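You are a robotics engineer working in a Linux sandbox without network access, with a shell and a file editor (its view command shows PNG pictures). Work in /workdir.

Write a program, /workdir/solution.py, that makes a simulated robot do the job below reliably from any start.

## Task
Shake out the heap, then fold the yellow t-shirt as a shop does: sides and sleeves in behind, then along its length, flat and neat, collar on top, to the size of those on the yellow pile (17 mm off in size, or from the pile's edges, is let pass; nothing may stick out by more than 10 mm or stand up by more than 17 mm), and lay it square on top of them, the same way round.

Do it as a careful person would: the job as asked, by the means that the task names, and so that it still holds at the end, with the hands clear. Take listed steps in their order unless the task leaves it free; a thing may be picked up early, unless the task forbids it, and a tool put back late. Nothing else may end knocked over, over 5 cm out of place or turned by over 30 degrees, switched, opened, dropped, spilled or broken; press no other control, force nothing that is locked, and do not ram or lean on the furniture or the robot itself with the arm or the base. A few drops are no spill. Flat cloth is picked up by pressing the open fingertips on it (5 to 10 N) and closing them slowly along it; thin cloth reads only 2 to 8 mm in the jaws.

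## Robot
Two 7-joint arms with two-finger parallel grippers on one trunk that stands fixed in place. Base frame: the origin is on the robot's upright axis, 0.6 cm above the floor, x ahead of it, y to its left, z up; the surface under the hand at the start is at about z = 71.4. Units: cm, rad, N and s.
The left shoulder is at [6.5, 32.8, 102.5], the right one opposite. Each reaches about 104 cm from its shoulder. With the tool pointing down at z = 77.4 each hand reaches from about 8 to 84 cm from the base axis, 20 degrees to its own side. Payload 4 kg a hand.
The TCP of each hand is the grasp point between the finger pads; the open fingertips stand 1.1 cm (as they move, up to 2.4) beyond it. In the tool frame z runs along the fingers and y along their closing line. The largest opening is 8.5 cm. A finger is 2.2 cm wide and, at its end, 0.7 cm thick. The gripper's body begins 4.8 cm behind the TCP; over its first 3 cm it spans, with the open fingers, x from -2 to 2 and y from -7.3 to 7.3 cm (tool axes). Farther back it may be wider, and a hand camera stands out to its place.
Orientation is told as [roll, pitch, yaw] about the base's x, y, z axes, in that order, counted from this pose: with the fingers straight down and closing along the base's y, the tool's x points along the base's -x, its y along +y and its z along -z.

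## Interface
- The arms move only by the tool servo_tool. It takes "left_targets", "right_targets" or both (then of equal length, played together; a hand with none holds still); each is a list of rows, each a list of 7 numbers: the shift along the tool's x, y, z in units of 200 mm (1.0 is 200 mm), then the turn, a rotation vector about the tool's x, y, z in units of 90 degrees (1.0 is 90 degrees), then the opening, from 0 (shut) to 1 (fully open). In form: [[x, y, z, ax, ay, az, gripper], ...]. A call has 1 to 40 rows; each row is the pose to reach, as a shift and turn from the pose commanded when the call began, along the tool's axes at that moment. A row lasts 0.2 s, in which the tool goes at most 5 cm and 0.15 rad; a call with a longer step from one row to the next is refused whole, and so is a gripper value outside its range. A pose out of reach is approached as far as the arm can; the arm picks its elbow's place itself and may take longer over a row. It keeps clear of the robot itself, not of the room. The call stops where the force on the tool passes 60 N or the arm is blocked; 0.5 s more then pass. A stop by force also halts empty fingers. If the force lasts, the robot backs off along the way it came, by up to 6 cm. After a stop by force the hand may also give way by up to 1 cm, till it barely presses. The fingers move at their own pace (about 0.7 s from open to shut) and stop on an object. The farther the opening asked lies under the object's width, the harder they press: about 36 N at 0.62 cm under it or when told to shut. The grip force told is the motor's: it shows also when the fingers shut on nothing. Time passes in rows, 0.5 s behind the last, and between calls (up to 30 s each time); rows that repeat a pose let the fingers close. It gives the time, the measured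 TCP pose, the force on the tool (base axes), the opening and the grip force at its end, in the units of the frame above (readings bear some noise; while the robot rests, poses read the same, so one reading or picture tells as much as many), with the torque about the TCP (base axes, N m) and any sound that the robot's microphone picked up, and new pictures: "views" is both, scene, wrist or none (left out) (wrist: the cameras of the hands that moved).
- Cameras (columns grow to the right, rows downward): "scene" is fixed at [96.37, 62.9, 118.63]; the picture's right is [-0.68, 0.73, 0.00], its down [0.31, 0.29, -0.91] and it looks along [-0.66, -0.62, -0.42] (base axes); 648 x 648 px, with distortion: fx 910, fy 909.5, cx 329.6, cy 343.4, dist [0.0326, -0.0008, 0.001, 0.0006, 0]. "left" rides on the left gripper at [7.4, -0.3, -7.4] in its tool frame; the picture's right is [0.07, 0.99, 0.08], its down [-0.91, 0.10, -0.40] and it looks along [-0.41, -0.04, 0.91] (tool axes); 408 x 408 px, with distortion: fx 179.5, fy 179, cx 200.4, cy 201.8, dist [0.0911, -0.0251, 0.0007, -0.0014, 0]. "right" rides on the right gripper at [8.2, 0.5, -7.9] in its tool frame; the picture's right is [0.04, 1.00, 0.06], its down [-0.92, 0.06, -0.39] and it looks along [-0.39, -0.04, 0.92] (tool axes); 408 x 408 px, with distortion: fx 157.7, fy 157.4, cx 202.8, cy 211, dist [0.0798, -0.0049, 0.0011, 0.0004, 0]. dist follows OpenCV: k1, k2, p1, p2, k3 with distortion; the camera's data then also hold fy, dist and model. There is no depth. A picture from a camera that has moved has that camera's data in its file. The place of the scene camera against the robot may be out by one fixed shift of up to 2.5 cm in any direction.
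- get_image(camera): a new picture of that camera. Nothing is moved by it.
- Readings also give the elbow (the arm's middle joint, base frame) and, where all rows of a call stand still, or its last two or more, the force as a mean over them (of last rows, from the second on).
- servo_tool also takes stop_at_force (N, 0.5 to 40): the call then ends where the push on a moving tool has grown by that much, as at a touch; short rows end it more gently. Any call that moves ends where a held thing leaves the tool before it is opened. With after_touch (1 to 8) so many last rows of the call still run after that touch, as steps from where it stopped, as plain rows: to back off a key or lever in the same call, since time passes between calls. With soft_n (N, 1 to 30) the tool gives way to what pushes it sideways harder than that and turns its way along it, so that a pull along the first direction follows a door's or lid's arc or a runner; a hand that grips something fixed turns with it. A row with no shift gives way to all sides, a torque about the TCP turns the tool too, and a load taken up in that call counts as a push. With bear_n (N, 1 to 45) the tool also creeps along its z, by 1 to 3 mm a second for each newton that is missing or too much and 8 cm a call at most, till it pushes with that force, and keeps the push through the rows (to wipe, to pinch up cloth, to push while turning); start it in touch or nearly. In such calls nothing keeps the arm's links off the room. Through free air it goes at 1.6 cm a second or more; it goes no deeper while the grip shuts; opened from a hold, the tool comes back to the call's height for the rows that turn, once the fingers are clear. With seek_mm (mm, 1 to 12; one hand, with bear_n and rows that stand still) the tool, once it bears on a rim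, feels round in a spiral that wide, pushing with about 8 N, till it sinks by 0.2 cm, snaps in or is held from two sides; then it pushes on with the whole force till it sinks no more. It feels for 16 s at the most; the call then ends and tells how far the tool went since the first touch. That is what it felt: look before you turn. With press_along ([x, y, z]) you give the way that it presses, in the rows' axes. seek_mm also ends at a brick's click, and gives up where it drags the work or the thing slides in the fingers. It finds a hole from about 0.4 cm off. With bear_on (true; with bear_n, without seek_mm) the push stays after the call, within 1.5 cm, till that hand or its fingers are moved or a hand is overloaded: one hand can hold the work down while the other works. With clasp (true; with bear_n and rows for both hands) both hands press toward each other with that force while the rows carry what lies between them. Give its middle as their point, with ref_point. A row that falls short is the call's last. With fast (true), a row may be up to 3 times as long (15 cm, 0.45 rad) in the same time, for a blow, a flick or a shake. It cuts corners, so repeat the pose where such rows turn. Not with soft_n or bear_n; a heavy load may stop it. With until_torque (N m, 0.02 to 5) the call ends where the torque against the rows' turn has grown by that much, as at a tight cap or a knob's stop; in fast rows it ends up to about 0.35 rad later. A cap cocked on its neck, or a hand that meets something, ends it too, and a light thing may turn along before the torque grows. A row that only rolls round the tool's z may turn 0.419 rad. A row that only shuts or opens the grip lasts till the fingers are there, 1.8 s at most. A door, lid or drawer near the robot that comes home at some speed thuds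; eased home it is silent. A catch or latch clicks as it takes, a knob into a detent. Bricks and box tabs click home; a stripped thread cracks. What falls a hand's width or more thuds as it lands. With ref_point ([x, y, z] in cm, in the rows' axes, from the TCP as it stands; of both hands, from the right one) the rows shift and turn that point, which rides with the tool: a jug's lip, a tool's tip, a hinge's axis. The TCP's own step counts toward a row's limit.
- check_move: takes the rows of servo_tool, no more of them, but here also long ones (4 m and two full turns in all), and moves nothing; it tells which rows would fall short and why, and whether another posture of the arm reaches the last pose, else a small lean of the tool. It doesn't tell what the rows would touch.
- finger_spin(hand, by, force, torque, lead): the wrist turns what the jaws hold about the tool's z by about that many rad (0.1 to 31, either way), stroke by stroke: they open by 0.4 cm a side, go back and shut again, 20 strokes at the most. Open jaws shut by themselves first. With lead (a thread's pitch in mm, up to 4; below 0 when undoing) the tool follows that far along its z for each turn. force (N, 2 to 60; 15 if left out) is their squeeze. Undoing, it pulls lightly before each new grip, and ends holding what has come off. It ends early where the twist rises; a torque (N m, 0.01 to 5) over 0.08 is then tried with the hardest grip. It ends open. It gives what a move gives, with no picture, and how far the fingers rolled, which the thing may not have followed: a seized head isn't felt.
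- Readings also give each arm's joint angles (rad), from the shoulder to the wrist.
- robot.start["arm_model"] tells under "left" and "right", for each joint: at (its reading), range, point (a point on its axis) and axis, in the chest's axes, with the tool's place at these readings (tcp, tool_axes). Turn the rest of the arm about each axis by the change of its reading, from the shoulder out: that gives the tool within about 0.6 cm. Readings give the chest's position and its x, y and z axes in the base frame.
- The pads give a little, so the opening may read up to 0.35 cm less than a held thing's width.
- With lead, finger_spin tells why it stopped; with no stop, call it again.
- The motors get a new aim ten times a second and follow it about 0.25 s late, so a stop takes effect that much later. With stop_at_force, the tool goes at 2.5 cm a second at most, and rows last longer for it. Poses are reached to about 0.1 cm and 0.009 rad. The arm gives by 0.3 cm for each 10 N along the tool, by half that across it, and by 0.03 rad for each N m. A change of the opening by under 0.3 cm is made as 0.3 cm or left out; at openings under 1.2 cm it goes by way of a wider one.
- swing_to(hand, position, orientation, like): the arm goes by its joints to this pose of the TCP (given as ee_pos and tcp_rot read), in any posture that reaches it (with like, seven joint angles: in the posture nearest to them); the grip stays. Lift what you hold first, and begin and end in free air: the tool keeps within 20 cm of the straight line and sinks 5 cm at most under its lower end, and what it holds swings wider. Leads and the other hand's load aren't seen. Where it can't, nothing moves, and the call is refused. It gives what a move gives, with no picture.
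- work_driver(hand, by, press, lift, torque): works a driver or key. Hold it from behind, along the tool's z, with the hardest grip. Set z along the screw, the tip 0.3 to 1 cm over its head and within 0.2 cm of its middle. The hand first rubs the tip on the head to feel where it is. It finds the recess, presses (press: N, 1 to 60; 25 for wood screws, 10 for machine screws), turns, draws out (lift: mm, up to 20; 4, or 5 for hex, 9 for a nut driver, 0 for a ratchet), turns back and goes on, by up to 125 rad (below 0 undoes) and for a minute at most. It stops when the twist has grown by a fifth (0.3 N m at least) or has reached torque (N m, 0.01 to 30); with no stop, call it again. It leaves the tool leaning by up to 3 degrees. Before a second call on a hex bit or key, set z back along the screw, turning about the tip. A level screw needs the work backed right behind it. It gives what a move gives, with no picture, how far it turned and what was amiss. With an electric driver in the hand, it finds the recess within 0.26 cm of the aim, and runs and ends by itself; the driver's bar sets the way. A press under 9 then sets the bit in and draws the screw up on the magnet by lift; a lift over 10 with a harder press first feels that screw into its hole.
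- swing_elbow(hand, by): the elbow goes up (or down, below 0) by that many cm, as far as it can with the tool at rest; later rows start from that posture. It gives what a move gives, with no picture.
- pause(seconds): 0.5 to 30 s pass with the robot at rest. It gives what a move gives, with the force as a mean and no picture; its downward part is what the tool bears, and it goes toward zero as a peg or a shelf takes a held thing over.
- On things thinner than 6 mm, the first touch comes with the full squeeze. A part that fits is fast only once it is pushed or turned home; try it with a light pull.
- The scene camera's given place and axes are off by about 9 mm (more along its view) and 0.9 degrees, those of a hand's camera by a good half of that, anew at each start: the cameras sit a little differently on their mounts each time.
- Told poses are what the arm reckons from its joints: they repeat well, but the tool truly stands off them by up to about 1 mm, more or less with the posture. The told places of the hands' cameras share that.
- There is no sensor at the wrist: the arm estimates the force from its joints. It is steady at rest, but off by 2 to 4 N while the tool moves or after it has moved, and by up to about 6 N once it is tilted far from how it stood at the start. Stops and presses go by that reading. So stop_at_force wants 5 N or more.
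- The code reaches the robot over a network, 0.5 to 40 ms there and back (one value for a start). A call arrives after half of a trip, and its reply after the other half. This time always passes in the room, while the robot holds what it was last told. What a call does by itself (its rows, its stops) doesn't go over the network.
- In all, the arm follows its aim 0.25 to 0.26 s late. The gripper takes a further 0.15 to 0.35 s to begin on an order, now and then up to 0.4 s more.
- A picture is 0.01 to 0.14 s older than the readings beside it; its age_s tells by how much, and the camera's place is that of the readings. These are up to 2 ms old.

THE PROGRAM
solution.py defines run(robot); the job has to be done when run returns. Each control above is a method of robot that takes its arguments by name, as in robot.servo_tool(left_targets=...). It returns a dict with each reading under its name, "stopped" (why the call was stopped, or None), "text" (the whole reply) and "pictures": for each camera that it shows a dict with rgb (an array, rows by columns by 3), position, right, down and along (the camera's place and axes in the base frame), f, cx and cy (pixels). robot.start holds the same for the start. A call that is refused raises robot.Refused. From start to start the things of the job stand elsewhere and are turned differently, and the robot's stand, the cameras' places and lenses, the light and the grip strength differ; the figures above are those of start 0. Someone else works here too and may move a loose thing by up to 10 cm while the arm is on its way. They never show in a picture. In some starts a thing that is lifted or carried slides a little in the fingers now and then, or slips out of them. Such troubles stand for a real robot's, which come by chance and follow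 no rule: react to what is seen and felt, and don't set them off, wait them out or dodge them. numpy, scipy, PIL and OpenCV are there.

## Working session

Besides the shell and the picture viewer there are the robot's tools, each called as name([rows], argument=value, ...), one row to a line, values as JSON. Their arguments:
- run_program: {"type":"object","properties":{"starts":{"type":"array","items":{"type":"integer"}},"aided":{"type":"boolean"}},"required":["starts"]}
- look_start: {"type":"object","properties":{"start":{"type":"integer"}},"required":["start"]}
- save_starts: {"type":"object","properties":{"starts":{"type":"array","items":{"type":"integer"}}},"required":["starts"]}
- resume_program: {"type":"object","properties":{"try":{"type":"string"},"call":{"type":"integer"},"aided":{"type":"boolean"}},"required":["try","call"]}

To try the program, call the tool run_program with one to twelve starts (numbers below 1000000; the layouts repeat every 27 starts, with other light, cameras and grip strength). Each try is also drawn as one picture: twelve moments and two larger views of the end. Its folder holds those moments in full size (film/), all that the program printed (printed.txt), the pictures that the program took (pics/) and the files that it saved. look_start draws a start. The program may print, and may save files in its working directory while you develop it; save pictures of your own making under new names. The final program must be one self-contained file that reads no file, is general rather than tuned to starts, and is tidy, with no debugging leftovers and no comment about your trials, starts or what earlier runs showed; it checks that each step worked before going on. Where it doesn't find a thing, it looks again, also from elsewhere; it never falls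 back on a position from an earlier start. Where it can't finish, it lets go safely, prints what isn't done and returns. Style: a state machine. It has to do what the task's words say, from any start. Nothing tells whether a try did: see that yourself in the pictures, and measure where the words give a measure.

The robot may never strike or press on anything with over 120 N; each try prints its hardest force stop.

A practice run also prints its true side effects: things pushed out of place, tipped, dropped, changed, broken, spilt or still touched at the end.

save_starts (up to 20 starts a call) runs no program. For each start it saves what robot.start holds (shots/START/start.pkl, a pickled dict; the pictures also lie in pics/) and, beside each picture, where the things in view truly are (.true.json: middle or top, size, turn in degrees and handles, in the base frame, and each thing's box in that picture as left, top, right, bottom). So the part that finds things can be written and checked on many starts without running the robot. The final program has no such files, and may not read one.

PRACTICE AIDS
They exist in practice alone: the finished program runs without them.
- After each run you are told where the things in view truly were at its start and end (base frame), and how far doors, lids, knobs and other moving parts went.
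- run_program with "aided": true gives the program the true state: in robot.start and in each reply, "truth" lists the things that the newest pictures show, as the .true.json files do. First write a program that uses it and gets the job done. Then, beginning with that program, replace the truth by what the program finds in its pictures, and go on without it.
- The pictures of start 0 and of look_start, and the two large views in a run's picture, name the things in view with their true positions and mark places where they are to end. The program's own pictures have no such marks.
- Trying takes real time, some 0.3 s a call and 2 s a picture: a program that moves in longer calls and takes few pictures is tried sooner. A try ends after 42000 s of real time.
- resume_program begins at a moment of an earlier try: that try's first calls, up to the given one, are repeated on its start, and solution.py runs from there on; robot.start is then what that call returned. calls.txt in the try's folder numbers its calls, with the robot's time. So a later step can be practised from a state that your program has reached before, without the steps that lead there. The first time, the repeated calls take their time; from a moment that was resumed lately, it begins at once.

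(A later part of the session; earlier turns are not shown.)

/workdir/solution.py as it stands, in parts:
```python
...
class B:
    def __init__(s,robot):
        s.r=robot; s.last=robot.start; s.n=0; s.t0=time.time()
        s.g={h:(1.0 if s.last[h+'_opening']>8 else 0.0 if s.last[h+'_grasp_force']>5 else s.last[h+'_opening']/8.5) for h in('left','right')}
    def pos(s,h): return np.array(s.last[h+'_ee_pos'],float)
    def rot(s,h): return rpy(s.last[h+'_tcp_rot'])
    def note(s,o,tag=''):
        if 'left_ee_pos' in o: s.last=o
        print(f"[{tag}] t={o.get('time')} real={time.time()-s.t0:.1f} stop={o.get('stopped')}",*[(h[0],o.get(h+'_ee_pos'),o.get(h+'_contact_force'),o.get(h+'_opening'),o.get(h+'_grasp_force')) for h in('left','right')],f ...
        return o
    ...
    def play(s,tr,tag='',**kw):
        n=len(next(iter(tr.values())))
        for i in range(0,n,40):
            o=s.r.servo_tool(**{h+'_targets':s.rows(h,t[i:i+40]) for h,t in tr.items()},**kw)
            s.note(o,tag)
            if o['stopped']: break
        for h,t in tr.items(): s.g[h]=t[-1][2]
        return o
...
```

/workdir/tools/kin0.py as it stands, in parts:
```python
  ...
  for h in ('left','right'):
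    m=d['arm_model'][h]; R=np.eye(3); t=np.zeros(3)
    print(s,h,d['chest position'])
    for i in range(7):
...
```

View /workdir/view/a.png

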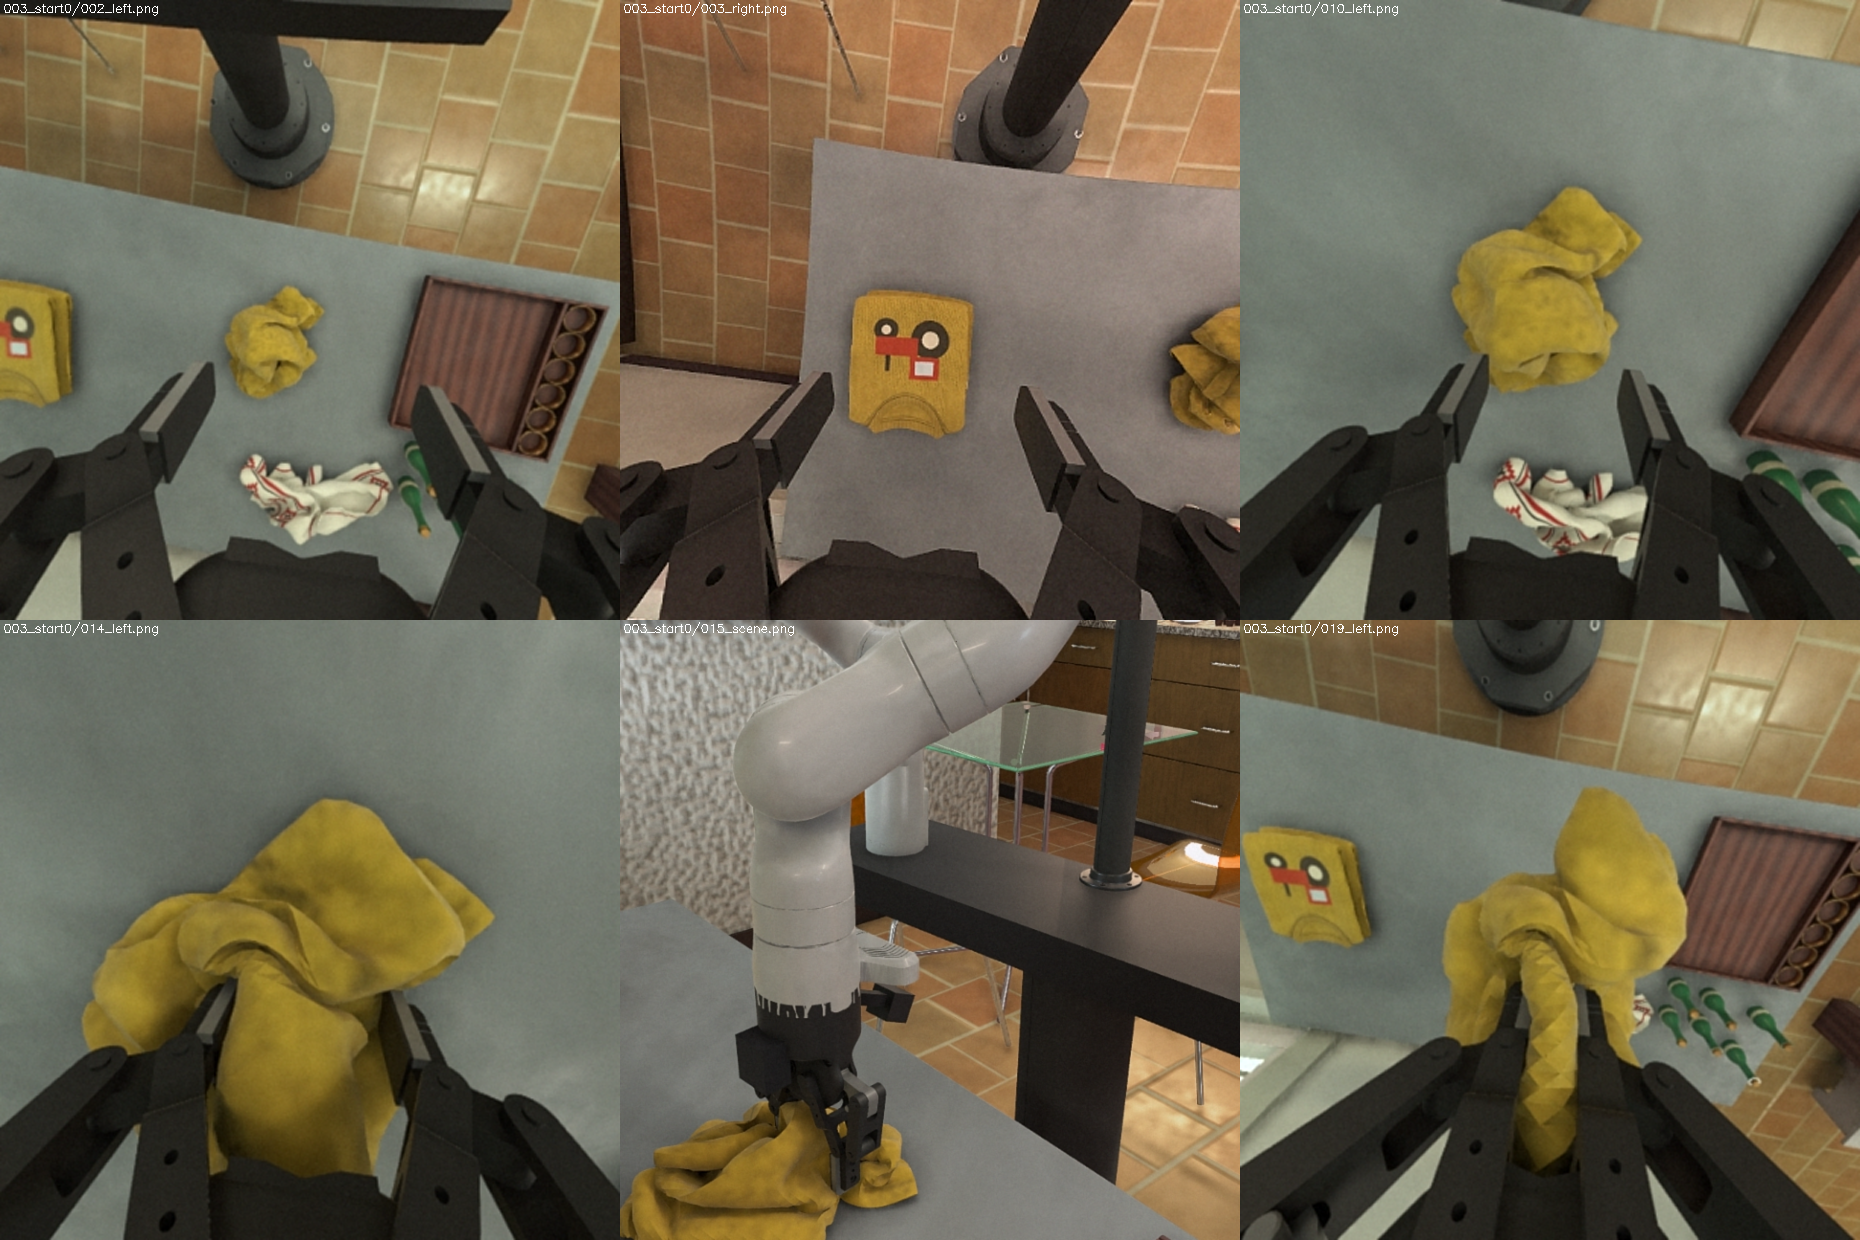

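```bash
cd /workdir && mkdir -p src && cat > src/a_motion.py <<'E'
import numpy as np
import cv2
from scipy import ndimage, optimize
from scipy.spatial.transform import Rotation

HANDS = ("left", "right")
FULL_OPENING = 8.5
TIP = 2.4                # shut fingertips beyond the TCP
FINGER_HALF_WIDTH = 1.1
X, Y, Z, YAW, LEAN_X, LEAN_Y, GAP = range(7)


class Trouble(Exception):
    """A step could not be done."""


def unit(v):
    v = np.asarray(v, float)
    return v / max(np.linalg.norm(v), 1e-9)


def heading(angle):
    return np.array([np.cos(angle), np.sin(angle)])


def angle_of(v):
    return float(np.arctan2(v[1], v[0]))


def across(v):
    """The plane vector v turned a quarter turn to the left."""
    return np.array([-v[1], v[0]])


def wrap(angle):
    return (angle + np.pi) % (2 * np.pi) - np.pi


def other(hand):
    return "right" if hand == "left" else "left"


def pose(xy, z, yaw, lean=(0.0, 0.0), gap=0.0):
    """Place of the shut fingertips, bearing of the camera's side, lean of the fingers, opening."""
    return np.array([xy[0], xy[1], z, yaw, lean[0], lean[1], gap], float)


def changed(p, dz=0.0, gap=None, shift=(0.0, 0.0)):
    q = p.copy()
    q[:3] += (shift[0], shift[1], dz)
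    if gap is not None:
        q[GAP] = gap
    return q


def lean_matrix(lean):
    return cv2.Rodrigues(np.array([lean[1], -lean[0], 0.0]))[0]


def tool_frame(p):
    """TCP and tool axes (columns) of a pose."""
    c, s = heading(p[YAW])
    axes = lean_matrix(p[LEAN_X:GAP]) @ np.array([[c, s, 0], [s, -c, 0], [0, 0, -1]])
    return p[:3] - TIP * axes[:, 2], axes


class Arm:
    """What one arm reaches with its elbow up."""

    def __init__(self, model, chest):
        points = np.array(model["point"]) + chest
        self.shoulder = np.array([points[0, 0], points[0, 1], points[1, 2]])
        self.upper = np.linalg.norm(points[3] - points[1])
        self.fore = np.linalg.norm(points[5] - points[3])
        self.hand = np.linalg.norm(np.array(model["tcp"]) + chest - points[5])
        self.sense = np.sign(model["axis"][0][2])
        self.limits = np.array(model["range"])[:, 1]

    def bearing(self, xy):
        return angle_of(np.asarray(xy[:2]) - self.shoulder[:2])

    def joints(self, p):
        """Joint angles for a pose, or None where the wrist is too far or too near."""
        tcp, axes = tool_frame(p)
        wrist = tcp - self.hand * axes[:, 2] - self.shoulder
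        a, b, d = self.upper, self.fore, np.linalg.norm(wrist)
        if not 27.0 < d < a + b - 1.2:
            return None
        swing = angle_of(wrist)
        elbow = np.pi - np.arccos((a * a + b * b - d * d) / (2 * a * b))
        lift = np.arccos(wrist[2] / d) - np.arccos((a * a + d * d - b * b) / (2 * a * d))
        (cs, ss), (cp, sp) = heading(swing), heading(lift + elbow)
        forearm = np.array([[cs * cp, -ss, cs * sp], [ss * cp, cs, ss * sp], [-sp, 0, cp]])
        m = forearm.T @ axes * [-1, -1, 1]
        roll, bend = np.arctan2(m[1, 2], m[0, 2]), np.arccos(np.clip(m[2, 2], -1, 1))
        spin = np.arctan2(m[2, 1], -m[2, 0])
        if abs(roll) > 2.0:
            roll, bend, spin = wrap(roll + np.pi), -bend, wrap(spin + np.pi)
        return np.array([self.sense * swing, lift, 0.0, elbow, -self.sense * roll, bend, -self.sense * spin])

    def reaches(self, p):
        q = self.joints(p)
        return q is not None and bool(np.all(np.abs(q) < self.limits - 0.1))

    def leaning(self, p, most=1.3):
        """The pose with the least further lean away from the shoulder that is in reach, or None."""
        out = heading(self.bearing(p))
        for extra in np.arange(0.0, most + 1e-6, 0.05):
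            q = p.copy()
            q[LEAN_X:GAP] += extra * out
            if self.reaches(q):
                return q
        return None


class Motion:
    """Plays paths of poses on the two hands."""

    def __init__(self, robot):
        self.robot = robot
        self.reading = robot.start
        chest = np.array(robot.start["chest position"])
        self.arm = {h: Arm(robot.start["arm_model"][h], chest) for h in HANDS}
        self.at = {}
        for h in HANDS:
            self.at[h] = self.measured(h)

    def measured(self, hand):
        axes = self.axes(hand)
        tip = np.array(self.reading[hand + "_ee_pos"]) + TIP * axes[:, 2]
        lean = unit(axes[:2, 2]) * np.arccos(np.clip(-axes[2, 2], -1, 1))
        bearing = self.arm[hand].bearing(tip)
        yaw = bearing + wrap(angle_of(lean_matrix(lean).T @ axes[:, 0]) - bearing)
        return pose(tip, tip[2], yaw, lean, min(self.opening(hand), FULL_OPENING))

    def axes(self, hand):
        return Rotation.from_euler("xyz", self.reading[hand + "_tcp_rot"]).as_matrix() * [-1, 1, -1]

    def opening(self, hand):
        return float(self.reading[hand + "_opening"])

    def force(self, hand):
        return np.array(self.reading[hand + "_contact_force"])

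    def note(self, reply):
        """Keeps a reply; tells whether the hands stand where they were sent."""
        self.reading = reply
        arrived = True
        for h in HANDS:
            real = self.measured(h)
            off = np.linalg.norm(real[:3] - self.at[h][:3]) > 0.9
            off = off or np.abs(tool_frame(real)[1] - tool_frame(self.at[h])[1]).max() > 0.05
            if off:
                self.at[h] = changed(real, gap=self.at[h][GAP])
                arrived = False
        return arrived and not reply["stopped"]

    def rows(self, hand, poses):
        origin, frame = tool_frame(self.at[hand])
        rows = []
        for p in poses:
            tcp, axes = tool_frame(p)
            turn = Rotation.from_matrix(frame.T @ axes).as_rotvec() / (np.pi / 2)
            row = [*(frame.T @ (tcp - origin) / 20.0), *turn, np.clip(p[GAP] / FULL_OPENING, 0, 1)]
            rows.append([float(v) for v in row])
        return rows

    def play(self, paths, **options):
        """One row for each pose of the paths; tells whether all were done."""
        count = len(next(iter(paths.values())))
        for first in range(0, count, 40):
            part = {h: path[first:first + 40] for h, path in paths.items()}
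            reply = self.robot.servo_tool(**{h + "_targets": self.rows(h, part[h]) for h in part}, **options)
            for h in part:
                self.at[h] = part[h][-1].copy()
            done = self.note(reply)
            if reply["stopped"] or "bear_n" in options or "out of reach" in reply["text"]:
                for h in part:
                    self.at[h] = changed(self.measured(h), gap=part[h][-1][GAP])
            if not done:
                return False
        return True

    def between(self, stations, step=4.6, turn=0.14):
        """Paths through the stations (each a dict of poses by hand) in rows of at most that step and turn."""
        hands = [h for h in HANDS if any(h in s for s in stations)]
        last = {h: self.at[h] for h in hands}
        paths = {h: [] for h in hands}
        for station in stations:
            goal = {h: station.get(h, last[h]) for h in hands}
            count = 1
            for h in hands:
                d = goal[h] - last[h]
                spin = abs(d[YAW]) + np.linalg.norm(d[LEAN_X:GAP])
                way = np.linalg.norm(d[:3]) + TIP * np.linalg.norm(d[LEAN_X:GAP])
                count = max(count, int(np.ceil(max(way / station.get("step", step), spin / turn) - 1e-6)))
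            for h in hands:
                paths[h] += [last[h] + (goal[h] - last[h]) * k / count for k in range(1, count + 1)]
            last = goal
        return paths

    def go(self, *stations, step=4.6, **options):
        if step > 5.0:
            return self.play(self.between(stations, step, 0.03 * step), fast=True, **options)
        return self.play(self.between(stations, step), **options)

    def swing(self, hand, p):
        """Goes to a pose by the joints, into the posture with the elbow up."""
        tcp, axes = tool_frame(p)
        angles = Rotation.from_matrix(axes * [-1, 1, -1]).as_euler("xyz")
        self.reading = self.robot.swing_to(hand=hand, position=tcp.tolist(), orientation=angles.tolist(),
                                           like=self.arm[hand].joints(p).tolist())
        self.at[hand] = changed(self.measured(hand), gap=self.at[hand][GAP])

    def rest(self, seconds=0.5):
        self.note(self.robot.pause(seconds=seconds))
E
cat > exp/dev.py <<'E'

import time as _time, pickle as _pickle
np.set_printoptions(precision=2, suppress=True, linewidth=160)
class Spy:
    """development wrapper: logs calls and keeps pictures"""
    def __init__(s, robot):
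        s._r=robot; s.start=robot.start; s.Refused=robot.Refused; s.n=0; s.t0=_time.time(); s.last=robot.start; s.truth=None
        if 'arm_model' not in s.start:
            s.start=dict(s.start); s.start['arm_model']=_pickle.load(open('/workdir/shots/0/start.pkl','rb'))['arm_model'] if ARM_MODEL is None else ARM_MODEL
        if 'left_ee_pos' not in s.start:
            o=s.pause(seconds=.5); s.start={**s.start,**o}
        s._truth(s.start)
    def _truth(s,o):
        for t in o.get('truth') or []:
            if t['name']=='yellow t-shirt': s.truth=t; return t
    def __getattr__(s,name):
        f=getattr(s._r,name)
        def call(**kw):
            try: o=f(**kw)
            except s.Refused as e:
                print(f'   #{s.n}+ {name} REFUSED {e}',flush=True); raise
            s.n+=1
            extra={k:v for k,v in kw.items() if not k.endswith('targets') and k not in('like','orientation','position')}
            n=[k[0]+str(len(v)) for k,v in kw.items() if k.endswith('targets')]
            line=f"   #{s.n} {name} {' '.join(n)} {extra or ''} t={o.get('time','')} real={_time.time()-s.t0:.0f}"
            if 'left_ee_pos' in o:
                s.last=o
                for h in HANDS:
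                    if h+'_targets' in kw or kw.get('hand')==h or name=='pause':
                        line+=f" | {h[0]} {o[h+'_ee_pos']} F{o[h+'_contact_force']} o={o[h+'_opening']}"
            odd=[l for l in o['text'].split('\n') if not l.startswith(('time','left_','right_','chest','taken')) and 'joints allow' not in l]
            print(line,*[l[:230] for l in odd],flush=True)
            if o.get('pictures'):
                t=s._truth(o)
                if t: print('      truth',t['own_corners'],'neck',t['neck'],'open',t['lies_open'],'top',t['top_z'],{k:v for k,v in t.items() if k not in('name','centre','corners','top_z','own_corners','lies_open','neck','box')} or '')
                _pickle.dump({'pictures':o['pictures'],'truth':o.get('truth'),'state':{k:v for k,v in s.last.items() if k not in('pictures','truth')}},open(f'c{s.n:03d}.pkl','wb'))
            return o
        return call
E
python3 - <<'E'
import pickle
m=pickle.load(open('/workdir/shots/0/start.pkl','rb'))['arm_model']
open('/workdir/exp/dev.py','a').write('ARM_MODEL=%r\n'%m)
E
cat > src/b_vision.py <<'E'


class View:
    """A picture with the place of its camera."""

    def __init__(self, picture):
        self.rgb = np.asarray(picture["rgb"])
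        self.position = np.array(picture["position"], float)
        self.axes = np.array([picture["right"], picture["down"], picture["along"]], float).T
        self.matrix = np.array([[picture["f"], 0, picture["cx"]],
                                [0, picture.get("fy", picture["f"]), picture["cy"]], [0, 0, 1]], float)
        self.dist = np.array(picture.get("dist", np.zeros(5)), float)

    def pixels(self, points):
        """Where points of the base frame show; far outside the picture if they don't."""
        local = (points - self.position.astype(points.dtype)) @ self.axes.astype(points.dtype)
        depth = np.maximum(local[..., 2], 0.1)
        x, y = local[..., 0] / depth, local[..., 1] / depth
        k1, k2, p1, p2, k3 = self.dist.tolist()
        r2 = np.minimum(x * x + y * y, 4.0)
        gain = 1 + r2 * (k1 + r2 * (k2 + r2 * k3))
        (fx, _, cx), (_, fy, cy) = self.matrix[:2].tolist()
        u = fx * (x * gain + 2 * p1 * x * y + p2 * (r2 + 2 * x * x)) + cx
        v = fy * (y * gain + 2 * p2 * x * y + p1 * (r2 + 2 * y * y)) + cy
        return np.stack([np.where(r2 < 3.0, u, -1000), v], -1)

    def rays(self, pixels):
        flat = cv2.undistortPoints(np.array(pixels, float).reshape(-1, 1, 2), self.matrix, self.dist)[:, 0]
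        return np.c_[flat, np.ones(len(flat))] @ self.axes.T

    def on_level(self, pixels, z):
        rays = self.rays(pixels)
        return self.position + rays * ((z - self.position[2]) / rays[:, 2:])


class Grid:
    """A map of a level rectangle seen from above: x runs up and y to the left."""

    def __init__(self, centre, size, cell):
        self.cell = cell
        self.shape = (int(size[0] / cell), int(size[1] / cell))
        self.corner = np.asarray(centre[:2]) + np.array(self.shape) * cell / 2
        rows, cols = np.indices(self.shape, dtype=np.float32)
        self.points = (self.corner - cell * np.stack([rows, cols], -1)).astype(np.float32)

    def to_xy(self, cells):
        return self.corner - self.cell * np.asarray(cells, float)[..., ::-1]

    def to_cells(self, xy):
        return ((self.corner - np.asarray(xy)) / self.cell)[..., ::-1]

    def draw(self, view, image, z):
        """An image of the view, laid on the level z."""
        uv = view.pixels(np.dstack([self.points, np.full(self.shape, z, np.float32)]))
        return cv2.remap(image, uv.astype(np.float32), None, cv2.INTER_LINEAR)
E
cat > exp/e2.py <<'E'

def yellow(rgb):
    f=cv2.GaussianBlur(rgb,(0,0),.7).astype(np.float32); r,g,b=f[...,0],f[...,1],f[...,2]
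    return ((g-b)/(g+8)>.42)&(g>.58*r)&(r>.85*g)&(r>35)
def outline(rb,m,hand,zt):
    v=View(rb.get_image(camera=hand)['pictures'][hand]); c=np.array(rb.truth['centre'][:2])
    G=Grid(c,(90,90),.25); mk=G.draw(v,yellow(v.rgb).astype(np.uint8)*255,zt+.7)>127
    mk=cv2.morphologyEx(mk.astype(np.uint8),cv2.MORPH_OPEN,np.ones((3,3)))
    cs=[k for k in cv2.findContours(mk,cv2.RETR_EXTERNAL,cv2.CHAIN_APPROX_NONE)[0] if cv2.contourArea(k)>1000]
    k=max(cs,key=lambda k:cv2.pointPolygonTest(k,(180,180),True))
    return G.to_xy(k[:,0])
def above(m,h,xy,z):
    a=m.arm[h]; y=a.bearing(xy)
    return a.leaning(pose(np.array(xy)-6*heading(y),z,y,gap=8.5))
def inset(ol,i,d=1.8):
    near=ol[np.linalg.norm(ol-ol[i],axis=1)<5]; u=unit(near.mean(0)-ol[i]); return ol[i]+d*u,u
def pinch(m,h,xy,zt,gap=4.5):
    a=m.arm[h]; p=a.leaning(pose(xy,zt,a.bearing(xy),gap=gap)); p[Z]+=1.1*np.sin(np.linalg.norm(p[4:6]))
    m.go({h:a.leaning(changed(p,14))},{h:changed(p,3)},{h:changed(p,.6),'step':1.3})
    p=m.at[h]
    m.play({h:[p]*3},bear_n=7)
    p=m.at[h]
    m.play({h:[changed(p,0.01*k,gap=gap*(1-k/5)) for k in range(1,6)]})
def run(robot):
    rb=Spy(robot); m=Motion(rb)
    c=np.array(rb.truth['centre'][:2]); zt=min(k[2] for k in rb.truth['own_corners'])-.15
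    h='left' if c[1]>-5 else 'right'
    for k,s in(('left',1),('right',-1)):
        p=pose((38,s*40),105,0,gap=8.5)
        m.swing(k,p); print(m.reading[k+'_joint angles'],m.arm[k].joints(p))
    e=across(unit(c-[-40,0])) if h=='left' else across(heading(-.7))
    for it in range(2):
        m.go({h:above(m,h,c,zt+38)},step=9)
        ol=outline(rb,m,h,zt)
        i=np.argmax(np.linalg.norm(ol-ol.mean(0),axis=1)) if it==0 else np.argmin(ol@e)
        xy,u=inset(ol,i); print('pinch at',xy)
        pinch(m,h,xy,zt)
        rb.get_image(camera=h)
        a=m.arm[h]; top=a.leaning(pose(c-10*e,zt+66,a.bearing(c)),1.5)
        top[4:6]*=1.15
        m.go({h:a.leaning(changed(m.at[h],10))},{h:top},step=9)
        o=other(h); b=m.arm[o].bearing(c)
        m.play({h:[changed(top,d) for d in(-10,0,-10,0,0)]},fast=True)
        m.go({o:pose(top[:2]-38*heading(b),zt+38,b,1.3*heading(b),8.5)},step=14,views='both')
        ret={o:pose((38,40 if o=='left' else -40),105,0,gap=8.5)}
        m.go({h:a.leaning(pose(c-22*e,zt+54,a.bearing(c))),**ret},{h:a.leaning(pose(c+22*e,zt+4,a.bearing(c)))},step=8)
        m.go({h:changed(m.at[h],0.1,gap=6)})
        m.go({h:above(m,h,c,zt+38)},step=9,views='both')
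E
cat src/a_motion.py src/b_vision.py exp/dev.py exp/e2.py > solution.py
```

```text
(no output)
```

run_program(starts=[0,9,22], aided=true)

```text
start 0: the program ran to its end; ended at 67 s after 26 calls; force stops 0; side effects: none; picture: runs/004_start0/film.png
truly, at the start (base frame, cm): yellow t-shirt middle [66.7, 17.1, 74.7], its own corners (two of the hem, then the upper outer ends) [[68.9, 20.1, 71.5], [69.6, 15.3, 71.6], [66.9, 10.8, 71.5], [59.6, 23.9, 71.5]], the middle of its top edge [66.5, 12.3, 74.8], 19% lying open; folded yellow t-shirt middle [71.9, -29.6, 74.5], turned -91.0 degrees; folded yellow t-shirt middle [72.0, -29.0, 72.4], turned -94.0 degrees
truly, at the end (base frame, cm): yellow t-shirt middle [65.9, 18.1, 73.0], its own corners (two of the hem, then the upper outer ends) [[67.2, 10.6, 75.2], [73.3, -1.1, 71.6], [65.3, 0.3, 71.5], [64.0, 39.2, 73.8]], the middle of its top edge [57.7, 22.5, 71.6], 47% lying open
0, 127.8], [67.5, 0.4, 128.6], [65.1, 8.0, 106.9]] neck [63.3, 4.7, 131.0] open 0.12 top 139.5 
   #12 servo_tool l16 r16 {'fast': True} t=37.9 real=242 | l [63.21, 38.71, 77.57] F[0.3, 2.0, -0.9] o=0.61 | r [38.01, -40.03, 107.39] F[-0.7, 0.2, -0.3] o=8.53
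   #13 servo_tool l1  t=39.1 real=260 | l [63.26, 38.73, 77.63] F[0.3, 1.1, -1.1] o=6.01
   #14 servo_tool l5 {'fast': True, 'views': 'both'} t=41.6 real=281 | l [61.03, 18.58, 111.38] F[-0.2, 0.4, 1.0] o=8.53
      truth [[65.0, 34.5, 74.9], [64.3, 30.3, 74.1], [57.9, 28.0, 76.7], [57.5, 20.7, 71.6]] neck [55.5, 33.6, 77.5] open 0.22 top 80.5 
   #15 servo_tool l1 {'fast': True} t=42.3 real=281 | l [61.03, 18.58, 111.4] F[-0.2, 0.4, 1.1] o=8.53
   #16 get_image  {'camera': 'left'} t= real=282
      truth [[65.0, 34.5, 74.9], [64.3, 30.3, 74.1], [57.9, 28.0, 76.7], [57.5, 20.7, 71.6]] neck [55.5, 33.6, 77.5] open 0.22 top 80.5 
pinch at [57.96 22.14]
   #17 servo_tool l11  t=45.1 real=289 | l [57.96, 22.13, 74.04] F[0.8, -0.6, 0.1] o=4.46
   #18 servo_tool l3 {'bear_n': 7} t=46.3 real=300 | l [57.99, 22.19, 73.68] F[-0.9, 0.3, 5.9] o=4.54
   #19 servo_tool l5  t=49.2 real=329 | l [58.22, 22.35, 73.95] F[1.6, 2.1, 9.0] o=0.43
   #20 get_image  {'camera': 'left'} t= real=330
      truth [[65.1, 34.0, 74.9], [64.4, 29.7, 74.1], [58.0, 27.3, 76.2], [58.1, 22.3, 71.6]] neck [55.5, 32.9, 77.4] open 0.21 top 80.4 
   #21 servo_tool l9 {'fast': True} t=52.3 real=356 | l [66.85, 8.26, 138.21] F[-0.3, 1.1, -2.0] o=0.43
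   #22 servo_tool l5 {'fast': True} t=54.9 real=375 | l [66.8, 8.31, 138.23] F[1.2, 2.5, -3.9] o=0.43
   #23 servo_tool r5 {'fast': True, 'views': 'both'} t=58.0 real=398 | r [37.2, -22.05, 109.82] F[1.1, 1.2, 1.3] o=8.53 right hand out of reach, approached as far as the arm can: row 5 (row 5: joint 4 at its end (1 is at the shoulder); short by 3.6 cm and 0.244 rad)
      truth [[73.0, 5.8, 107.2], [69.7, 11.7, 91.2], [71.0, 4.2, 92.8], [68.5, 7.5, 136.8]] neck [65.1, 10.2, 113.7] open 0.11 top 140.0 
   #24 servo_tool l16 r16 {'fast': True} t=63.1 real=436 | l [63.26, 38.72, 77.38] F[-0.2, 1.4, -1.3] o=0.43 | r [38.04, -39.94, 107.4] F[1.1, 0.2, 0.1] o=8.53
   #25 servo_tool l1  t=65.2 real=447 | l [63.13, 38.82, 77.34] F[-0.2, 1.3, 0.0] o=6.08
   #26 servo_tool l5 {'fast': True, 'views': 'both'} t=66.9 real=449 | l [61.09, 18.83, 111.34] F[1.8, 0.0, -0.8] o=8.53
      truth [[67.2, 10.6, 75.2], [73.3, -1.1, 71.6], [65.3, 0.3, 71.5], [64.0, 39.2, 73.8]] neck [57.7, 22.5, 71.6] open 0.47 top 76.6

start 9: the program ran to its end; ended at 63 s after 26 calls; force stops 0; side effects: none; picture: runs/004_start9/film.png
truly, at the start (base frame, cm): yellow t-shirt middle [64.7, 12.3, 74.5], its own corners (two of the hem, then the upper outer ends) [[62.3, 5.9, 71.8], [65.1, 10.6, 73.3], [71.8, 3.2, 71.8], [58.0, 23.7, 71.8]], the middle of its top edge [72.5, 13.0, 72.0], 24% lying open; folded yellow t-shirt middle [57.9, -26.3, 74.8], turned -104.0 degrees; folded yellow t-shirt middle [57.7, -26.4, 72.7], turned -106.0 degrees; welcome tray middle [58.8, 53.5, 72.9], turned -98.0 degrees
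truly, at the end (base frame, cm): yellow t-shirt middle [64.3, 11.4, 73.1], its own corners (two of the hem, then the upper outer ends) [[59.7, 16.9, 71.8], [58.8, 35.3, 73.6], [65.0, 4.4, 75.1], [62.6, -6.0, 71.8]], the middle of its top edge [68.9, -3.4, 73.0], 39% lying open; folded yellow t-shirt middle [57.9, -26.3, 74.8], turned -104.0 degrees; folded yellow t-shirt middle [57.7, -26.4, 72.7], turned -106.0 degrees
96.7], [67.4, 1.3, 99.9], [65.8, 2.3, 137.3]] neck [69.3, 7.0, 120.8] open 0.12 top 139.8 
   #12 servo_tool l16 r16 {'fast': True} t=34.5 real=195 | l [62.12, 34.14, 77.79] F[-1.5, 1.0, 0.0] o=0.53 | r [38.0, -40.02, 107.48] F[0.9, 0.6, -1.3] o=8.52
   #13 servo_tool l1  t=35.8 real=207 | l [62.03, 34.13, 77.98] F[0.7, -0.6, -0.1] o=6.04
   #14 servo_tool l5 {'fast': True, 'views': 'both'} t=37.6 real=210 | l [59.15, 14.11, 111.82] F[-3.5, 0.6, 0.1] o=8.52
      truth [[67.2, 15.2, 71.8], [62.3, -5.3, 71.9], [69.1, 0.8, 71.8], [61.8, 35.3, 72.1]] neck [65.2, 21.8, 72.0] open 0.39 top 77.2 
   #15 servo_tool l1 {'fast': True} t=38.4 real=210 | l [59.19, 14.12, 111.78] F[-1.1, -0.5, -0.8] o=8.52
   #16 get_image  {'camera': 'left'} t= real=211
      truth [[67.2, 15.2, 71.8], [62.3, -5.3, 71.9], [69.1, 0.8, 71.8], [61.8, 35.3, 72.1]] neck [65.2, 21.8, 72.0] open 0.39 top 77.2 
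pinch at [64.38 -4.24]
   #17 servo_tool l12  t=41.3 real=215 | l [64.49, -4.2, 74.32] F[-1.9, -0.1, 0.8] o=4.52
   #18 servo_tool l3 {'bear_n': 7} t=42.4 real=225 | l [64.63, -4.2, 73.98] F[-0.4, 1.3, 7.4] o=4.61
   #19 servo_tool l5  t=45.3 real=256 | l [64.91, -4.09, 74.25] F[0.7, 3.3, 11.5] o=0.27
   #20 get_image  {'camera': 'left'} t= real=257
      truth [[67.2, 15.1, 71.8], [63.4, -3.3, 72.1], [68.7, 0.5, 71.8], [61.9, 35.3, 72.1]] neck [65.1, 21.7, 72.0] open 0.39 top 77.1 
   #21 servo_tool l9 {'fast': True} t=48.7 real=292 | l [64.35, 3.52, 138.04] F[1.2, 0.4, -2.3] o=0.27
   #22 servo_tool l5 {'fast': True} t=52.0 real=319 | l [63.99, 3.28, 139.14] F[-0.6, -0.5, -3.1] o=0.27
   #23 servo_tool r5 {'fast': True, 'views': 'both'} t=54.0 real=333 | r [34.52, -25.41, 110.07] F[2.2, -0.1, -2.3] o=8.52 right hand out of reach, approached as far as the arm can: row 5 (row 5: joint 4 at its end (1 is at the shoulder); short by 3.2 cm and 0.244 rad)
      truth [[62.7, -1.2, 107.9], [64.6, 2.6, 136.7], [73.5, -0.7, 108.5], [61.7, 0.1, 90.3]] neck [67.4, 2.0, 97.5] open 0.12 top 139.3 
   #24 servo_tool l16 r16 {'fast': True} t=58.8 real=368 | l [62.02, 34.01, 78.33] F[-0.9, 1.0, 0.5] o=0.27 | r [38.09, -39.97, 107.39] F[0.2, -0.6, 0.2] o=8.52
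   #25 servo_tool l1  t=60.8 real=377 | l [61.91, 34.08, 78.34] F[-0.8, -0.7, -1.8] o=6.0
   #26 servo_tool l5 {'fast': True, 'views': 'both'} t=62.6 real=380 | l [58.84, 14.3, 112.37] F[-0.9, 1.8, 0.4] o=8.52
      truth [[59.7, 16.9, 71.8], [58.8, 35.3, 73.6], [65.0, 4.4, 75.1], [62.6, -6.0, 71.8]] neck [68.9, -3.4, 73.0] open 0.39 top 76.5

start 22: the program ran to its end; ended at 67 s after 26 calls; force stops 0; side effects: none; picture: runs/004_start22/film.png
truly, at the start (base frame, cm): yellow t-shirt middle [54.9, 18.4, 74.2], its own corners (two of the hem, then the upper outer ends) [[69.0, 19.1, 71.6], [56.6, 18.3, 71.6], [51.1, 17.8, 71.5], [55.9, 12.0, 71.5]], the middle of its top edge [48.0, 12.6, 71.8], 25% lying open; welcome tray middle [54.3, 59.1, 72.6], turned -90.0 degrees; brandy flask middle [77.5, 54.0, 76.3], turned -70.0 degrees; brandy flask middle [76.6, 62.6, 76.3], turned -107.0 degrees; folded yellow t-shirt middle [57.9, -18.8, 74.6], turned -84.0 degrees; folded yellow t-shirt middle [57.9, -18.1, 72.4], turned -86.0 degrees; brandy flask middle [72.9, 74.0, 76.3], turned -138.0 degrees; brandy flask middle [83.5, 62.5, 76.3], turned -89.0 degrees; brandy flask middle [86.0, 56.7, 76.3], turned -85.0 degrees; embroidered towel middle [89.1, 34.3, 73.9], its own corners [[83.5, 36.6, 71.5], [89.3, 24.2, 71.5], [97.7, 28.6, 71.5], [79.2, 46.7, 71.7]], 20% lying open
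truly, at the end (base frame, cm): yellow t-shirt middle [50.8, 22.0, 72.8], its own corners (two of the hem, then the upper outer ends) [[60.3, 0.5, 72.8], [54.5, 7.7, 75.1], [54.6, 37.6, 72.6], [44.8, 7.0, 72.2]], the middle of its top edge [36.6, 31.4, 72.7], 49% lying open; folded yellow t-shirt middle [57.9, -18.8, 74.6], turned -84.0 degrees
, [61.7, 9.9, 110.2], [56.1, 15.6, 90.7], [60.2, 5.2, 106.9]] neck [52.9, 8.0, 95.5] open 0.11 top 139.4 
   #12 servo_tool l17 r17 {'fast': True} t=40.2 real=200 | l [50.82, 40.06, 77.43] F[1.4, 0.8, -0.4] o=0.42 | r [38.09, -39.96, 107.42] F[-0.9, 0.6, 0.1] o=8.51
   #13 servo_tool l1  t=42.1 real=216 | l [50.68, 40.09, 77.41] F[0.3, -0.3, -0.2] o=6.04
   #14 servo_tool l5 {'fast': True, 'views': 'both'} t=43.7 real=228 | l [49.15, 20.34, 111.38] F[2.0, 0.8, -1.8] o=8.47
      truth [[51.2, 43.0, 71.8], [58.5, 18.5, 74.7], [59.3, 8.3, 71.5], [57.8, 14.2, 73.1]] neck [51.2, 6.4, 74.3] open 0.29 top 80.5 
   #15 servo_tool l1 {'fast': True} t=44.6 real=229 | l [49.08, 20.28, 111.33] F[0.8, 0.9, -0.2] o=8.47
   #16 get_image  {'camera': 'left'} t= real=230
      truth [[51.2, 43.0, 71.8], [58.5, 18.5, 74.7], [59.3, 8.3, 71.5], [57.8, 14.2, 73.1]] neck [51.2, 6.4, 74.3] open 0.29 top 80.5 
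pinch at [53.35  3.9 ]
   #17 servo_tool l12  t=47.5 real=239 | l [53.25, 4.01, 74.13] F[0.2, 0.5, 3.6] o=4.52
   #18 servo_tool l3 {'bear_n': 7} t=48.6 real=253 | l [53.3, 3.96, 74.05] F[-1.3, 2.1, 6.7] o=4.52
   #19 servo_tool l5  t=51.7 real=294 | l [53.39, 3.93, 74.27] F[1.8, 0.5, 7.6] o=0.27
   #20 get_image  {'camera': 'left'} t= real=295
      truth [[51.2, 42.6, 72.2], [58.3, 16.6, 74.3], [58.7, 6.6, 71.5], [57.7, 13.1, 72.2]] neck [51.2, 5.6, 73.1] open 0.28 top 78.9 
   #21 servo_tool l9 {'fast': True} t=54.1 real=324 | l [55.28, 9.84, 138.74] F[1.9, 0.7, -2.4] o=0.27
   #22 servo_tool l5 {'fast': True} t=57.1 real=342 | l [55.29, 9.78, 138.78] F[0.8, 0.5, -0.6] o=0.27
   #23 servo_tool r6 {'fast': True, 'views': 'both'} t=58.9 real=354 | r [30.39, -23.95, 109.8] F[-3.3, -1.4, -1.7] o=8.51 right hand out of reach, approached as far as the arm can: row 6 (row 6: joint 4 at its end (1 is at the shoulder); short by 3.7 cm and 0.262 rad)
      truth [[58.8, 8.9, 89.5], [57.2, 2.1, 102.9], [62.1, 8.7, 135.4], [50.0, 7.8, 98.3]] neck [48.0, 6.6, 124.0] open 0.1 top 139.3 
   #24 servo_tool l17 r17 {'fast': True} t=63.8 real=390 | l [50.75, 39.98, 77.21] F[1.9, 0.3, -2.0] o=0.27 | r [38.01, -40.01, 107.31] F[-0.8, 0.6, 0.2] o=8.51
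   #25 servo_tool l1  t=65.8 real=403 | l [50.67, 40.06, 77.21] F[0.8, -0.2, -1.3] o=5.97
   #26 servo_tool l5 {'fast': True, 'views': 'both'} t=67.4 real=405 | l [49.12, 20.46, 111.28] F[0.7, 0.4, -1.6] o=8.51
      truth [[60.3, 0.5, 72.8], [54.5, 7.7, 75.1], [54.6, 37.6, 72.6], [44.8, 7.0, 72.2]] neck [36.6, 31.4, 72.7] open 0.49 top 76.0
```

```bash
cd /workdir; ls runs; cut -c1-260 runs/*_start9/printed.txt; tail -qn2 runs/*/printed.txt | cut -c1-200
```

```text
003_start0
004_start0
004_start22
004_start9
   #1 swing_to  {'hand': 'left'} t=7.7 real=5 | l [37.98, 40.0, 107.39] F[0.0, 2.3, -0.6] o=8.52
[-0.356, 0.051, -0.147, 1.719, 0.01, 1.374, 0.204] [-0.22  0.05  0.    1.72  0.    1.37  0.22]
   #2 swing_to  {'hand': 'right'} t=14.9 real=10 | r [38.0, -39.98, 107.41] F[2.8, 0.7, -1.0] o=8.52
[-0.087, 0.038, 0.138, 1.73, -0.007, 1.37, 0.225] [-0.22  0.05  0.    1.72 -0.    1.37  0.22]
   #3 servo_tool l4 {'fast': True} t=16.6 real=11 | l [59.04, 14.26, 112.17] F[-0.6, 1.0, -0.8] o=8.52
   #4 get_image  {'camera': 'left'} t= real=12
      truth [[62.3, 5.9, 71.8], [65.1, 10.6, 73.3], [71.8, 3.2, 71.8], [58.0, 23.7, 71.8]] neck [72.5, 13.0, 72.0] open 0.24 top 82.5 
pinch at [58.58 22.73]
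   #5 servo_tool l11  t=19.3 real=17 | l [58.65, 22.61, 74.71] F[-0.5, 0.0, 0.5] o=4.49
   #6 servo_tool l3 {'bear_n': 7} t=20.4 real=27 | l [58.64, 22.61, 74.17] F[-4.4, 1.1, 3.7] o=4.49
   #7 servo_tool l5  t=23.4 real=64 | l [58.78, 22.41, 74.42] F[-3.4, -1.6, 8.1] o=0.56
   #8 get_image  {'camera': 'left'} t= real=65
      truth [[62.3, 5.9, 71.8], [65.1, 10.6, 73.2], [71.8, 3.2, 71.8], [58.6, 22.5, 72.4]] neck [72.5, 13.0, 72.0] open 0.23 top 82.4 
   #9 servo_tool l9 {'fast': True} t=25.7 real=94 | l [64.36, 2.89, 138.66] F[0.8, 0.2, -1.4] o=0.53
   #10 servo_tool l5 {'fast': True} t=28.3 real=125 | l [64.33, 2.96, 138.7] F[-0.8, -1.2, 0.3] o=0.53
   #11 servo_tool r5 {'fast': True, 'views': 'both'} t=30.5 real=148 | r [34.46, -25.3, 110.17] F[0.8, 1.0, -1.4] o=8.52 right hand out of reach, approached as far as the arm can: row 5 (row 5: joint 4 at its end (1 is at the shoulder); short by 3.1 cm and 0.2
      truth [[71.2, 6.2, 110.7], [64.7, -2.7, 96.7], [67.4, 1.3, 99.9], [65.8, 2.3, 137.3]] neck [69.3, 7.0, 120.8] open 0.12 top 139.8 
   #12 servo_tool l16 r16 {'fast': True} t=34.5 real=195 | l [62.12, 34.14, 77.79] F[-1.5, 1.0, 0.0] o=0.53 | r [38.0, -40.02, 107.48] F[0.9, 0.6, -1.3] o=8.52
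   #13 servo_tool l1  t=35.8 real=207 | l [62.03, 34.13, 77.98] F[0.7, -0.6, -0.1] o=6.04
   #14 servo_tool l5 {'fast': True, 'views': 'both'} t=37.6 real=210 | l [59.15, 14.11, 111.82] F[-3.5, 0.6, 0.1] o=8.52
      truth [[67.2, 15.2, 71.8], [62.3, -5.3, 71.9], [69.1, 0.8, 71.8], [61.8, 35.3, 72.1]] neck [65.2, 21.8, 72.0] open 0.39 top 77.2 
   #15 servo_tool l1 {'fast': True} t=38.4 real=210 | l [59.19, 14.12, 111.78] F[-1.1, -0.5, -0.8] o=8.52
   #16 get_image  {'camera': 'left'} t= real=211
      truth [[67.2, 15.2, 71.8], [62.3, -5.3, 71.9], [69.1, 0.8, 71.8], [61.8, 35.3, 72.1]] neck [65.2, 21.8, 72.0] open 0.39 top 77.2 
pinch at [64.38 -4.24]
   #17 servo_tool l12  t=41.3 real=215 | l [64.49, -4.2, 74.32] F[-1.9, -0.1, 0.8] o=4.52
   #18 servo_tool l3 {'bear_n': 7} t=42.4 real=225 | l [64.63, -4.2, 73.98] F[-0.4, 1.3, 7.4] o=4.61
   #19 servo_tool l5  t=45.3 real=256 | l [64.91, -4.09, 74.25] F[0.7, 3.3, 11.5] o=0.27
   #20 get_image  {'camera': 'left'} t= real=257
      truth [[67.2, 15.1, 71.8], [63.4, -3.3, 72.1], [68.7, 0.5, 71.8], [61.9, 35.3, 72.1]] neck [65.1, 21.7, 72.0] open 0.39 top 77.1 
   #21 servo_tool l9 {'fast': True} t=48.7 real=292 | l [64.35, 3.52, 138.04] F[1.2, 0.4, -2.3] o=0.27
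   #22 servo_tool l5 {'fast': True} t=52.0 real=319 | l [63.99, 3.28, 139.14] F[-0.6, -0.5, -3.1] o=0.27
   #23 servo_tool r5 {'fast': True, 'views': 'both'} t=54.0 real=333 | r [34.52, -25.41, 110.07] F[2.2, -0.1, -2.3] o=8.52 right hand out of reach, approached as far as the arm can: row 5 (row 5: joint 4 at its end (1 is at the shoulder); short by 3.2 cm and 0
      truth [[62.7, -1.2, 107.9], [64.6, 2.6, 136.7], [73.5, -0.7, 108.5], [61.7, 0.1, 90.3]] neck [67.4, 2.0, 97.5] open 0.12 top 139.3 
   #24 servo_tool l16 r16 {'fast': True} t=58.8 real=368 | l [62.02, 34.01, 78.33] F[-0.9, 1.0, 0.5] o=0.27 | r [38.09, -39.97, 107.39] F[0.2, -0.6, 0.2] o=8.52
   #25 servo_tool l1  t=60.8 real=377 | l [61.91, 34.08, 78.34] F[-0.8, -0.7, -1.8] o=6.0
   #26 servo_tool l5 {'fast': True, 'views': 'both'} t=62.6 real=380 | l [58.84, 14.3, 112.37] F[-0.9, 1.8, 0.4] o=8.52
      truth [[59.7, 16.9, 71.8], [58.8, 35.3, 73.6], [65.0, 4.4, 75.1], [62.6, -6.0, 71.8]] neck [68.9, -3.4, 73.0] open 0.39 top 76.5 
chest position: [0.02, -0.01, 102.49]
chest axes: [[1.0, 0.0001, -0.0001], [-0.0001, 1.0, 0.0], [0.0001, 0.0, 1.0]]
   #26 servo_tool l5 {'fast': True, 'views': 'both'} t=66.9 real=449 | l [61.09, 18.83, 111.34] F[1.8, 0.0, -0.8] o=8.53
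      truth [[67.2, 10.6, 75.2], [73.3, -1.1, 71.6], [65.3, 0.3, 71.5], [64.0, 39.2, 73.8]] neck [57.7, 22.5, 71.6] open 0.47 top 76.6 
   #26 servo_tool l5 {'fast': True, 'views': 'both'} t=67.4 real=405 | l [49.12, 20.46, 111.28] F[0.7, 0.4, -1.6] o=8.51
      truth [[60.3, 0.5, 72.8], [54.5, 7.7, 75.1], [54.6, 37.6, 72.6], [44.8, 7.0, 72.2]] neck [36.6, 31.4, 72.7] open 0.49 top 76.0 
   #26 servo_tool l5 {'fast': True, 'views': 'both'} t=62.6 real=380 | l [58.84, 14.3, 112.37] F[-0.9, 1.8, 0.4] o=8.52
      truth [[59.7, 16.9, 71.8], [58.8, 35.3, 73.6], [65.0, 4.4, 75.1], [62.6, -6.0, 71.8]] neck [68.9, -3.4, 73.0] open 0.39 top 76.5 
```

```bash
cd /workdir; ls runs/004_start9/pics/*.png | tr '\n' ' '; python3 - <<'E'
import pickle,cv2,numpy as np
rows=[]
for s in (0,9,22):
    r=[]
    for n,c in((11,'right'),(16,'left'),(23,'right'),(26,'left')):
        im=pickle.load(open(f'/workdir/runs/004_start{s}/c{n:03d}.pkl','rb'))['pictures'][c]['rgb'][...,::-1]
        im=im[0:300,54:354] if c=='left' else im[0:340,34:374]
        r.append(cv2.resize(im,(480,480),interpolation=cv2.INTER_CUBIC))
    rows.append(np.hstack(r))
cv2.imwrite('/workdir/view/a.png',np.vstack(rows))
E
```

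```text
runs/004_start9/pics/000_left.png runs/004_start9/pics/000_right.png runs/004_start9/pics/000_scene.png runs/004_start9/pics/006_left.png runs/004_start9/pics/011_left.png runs/004_start9/pics/015_right.png runs/004_start9/pics/015_scene.png runs/004_start9/pics/019_left.png runs/004_start9/pics/019_scene.png runs/004_start9/pics/021_left.png runs/004_start9/pics/026_left.png runs/004_start9/pics/030_right.png runs/004_start9/pics/030_scene.png runs/004_start9/pics/034_left.png runs/004_start9/pics/034_scene.png 
```

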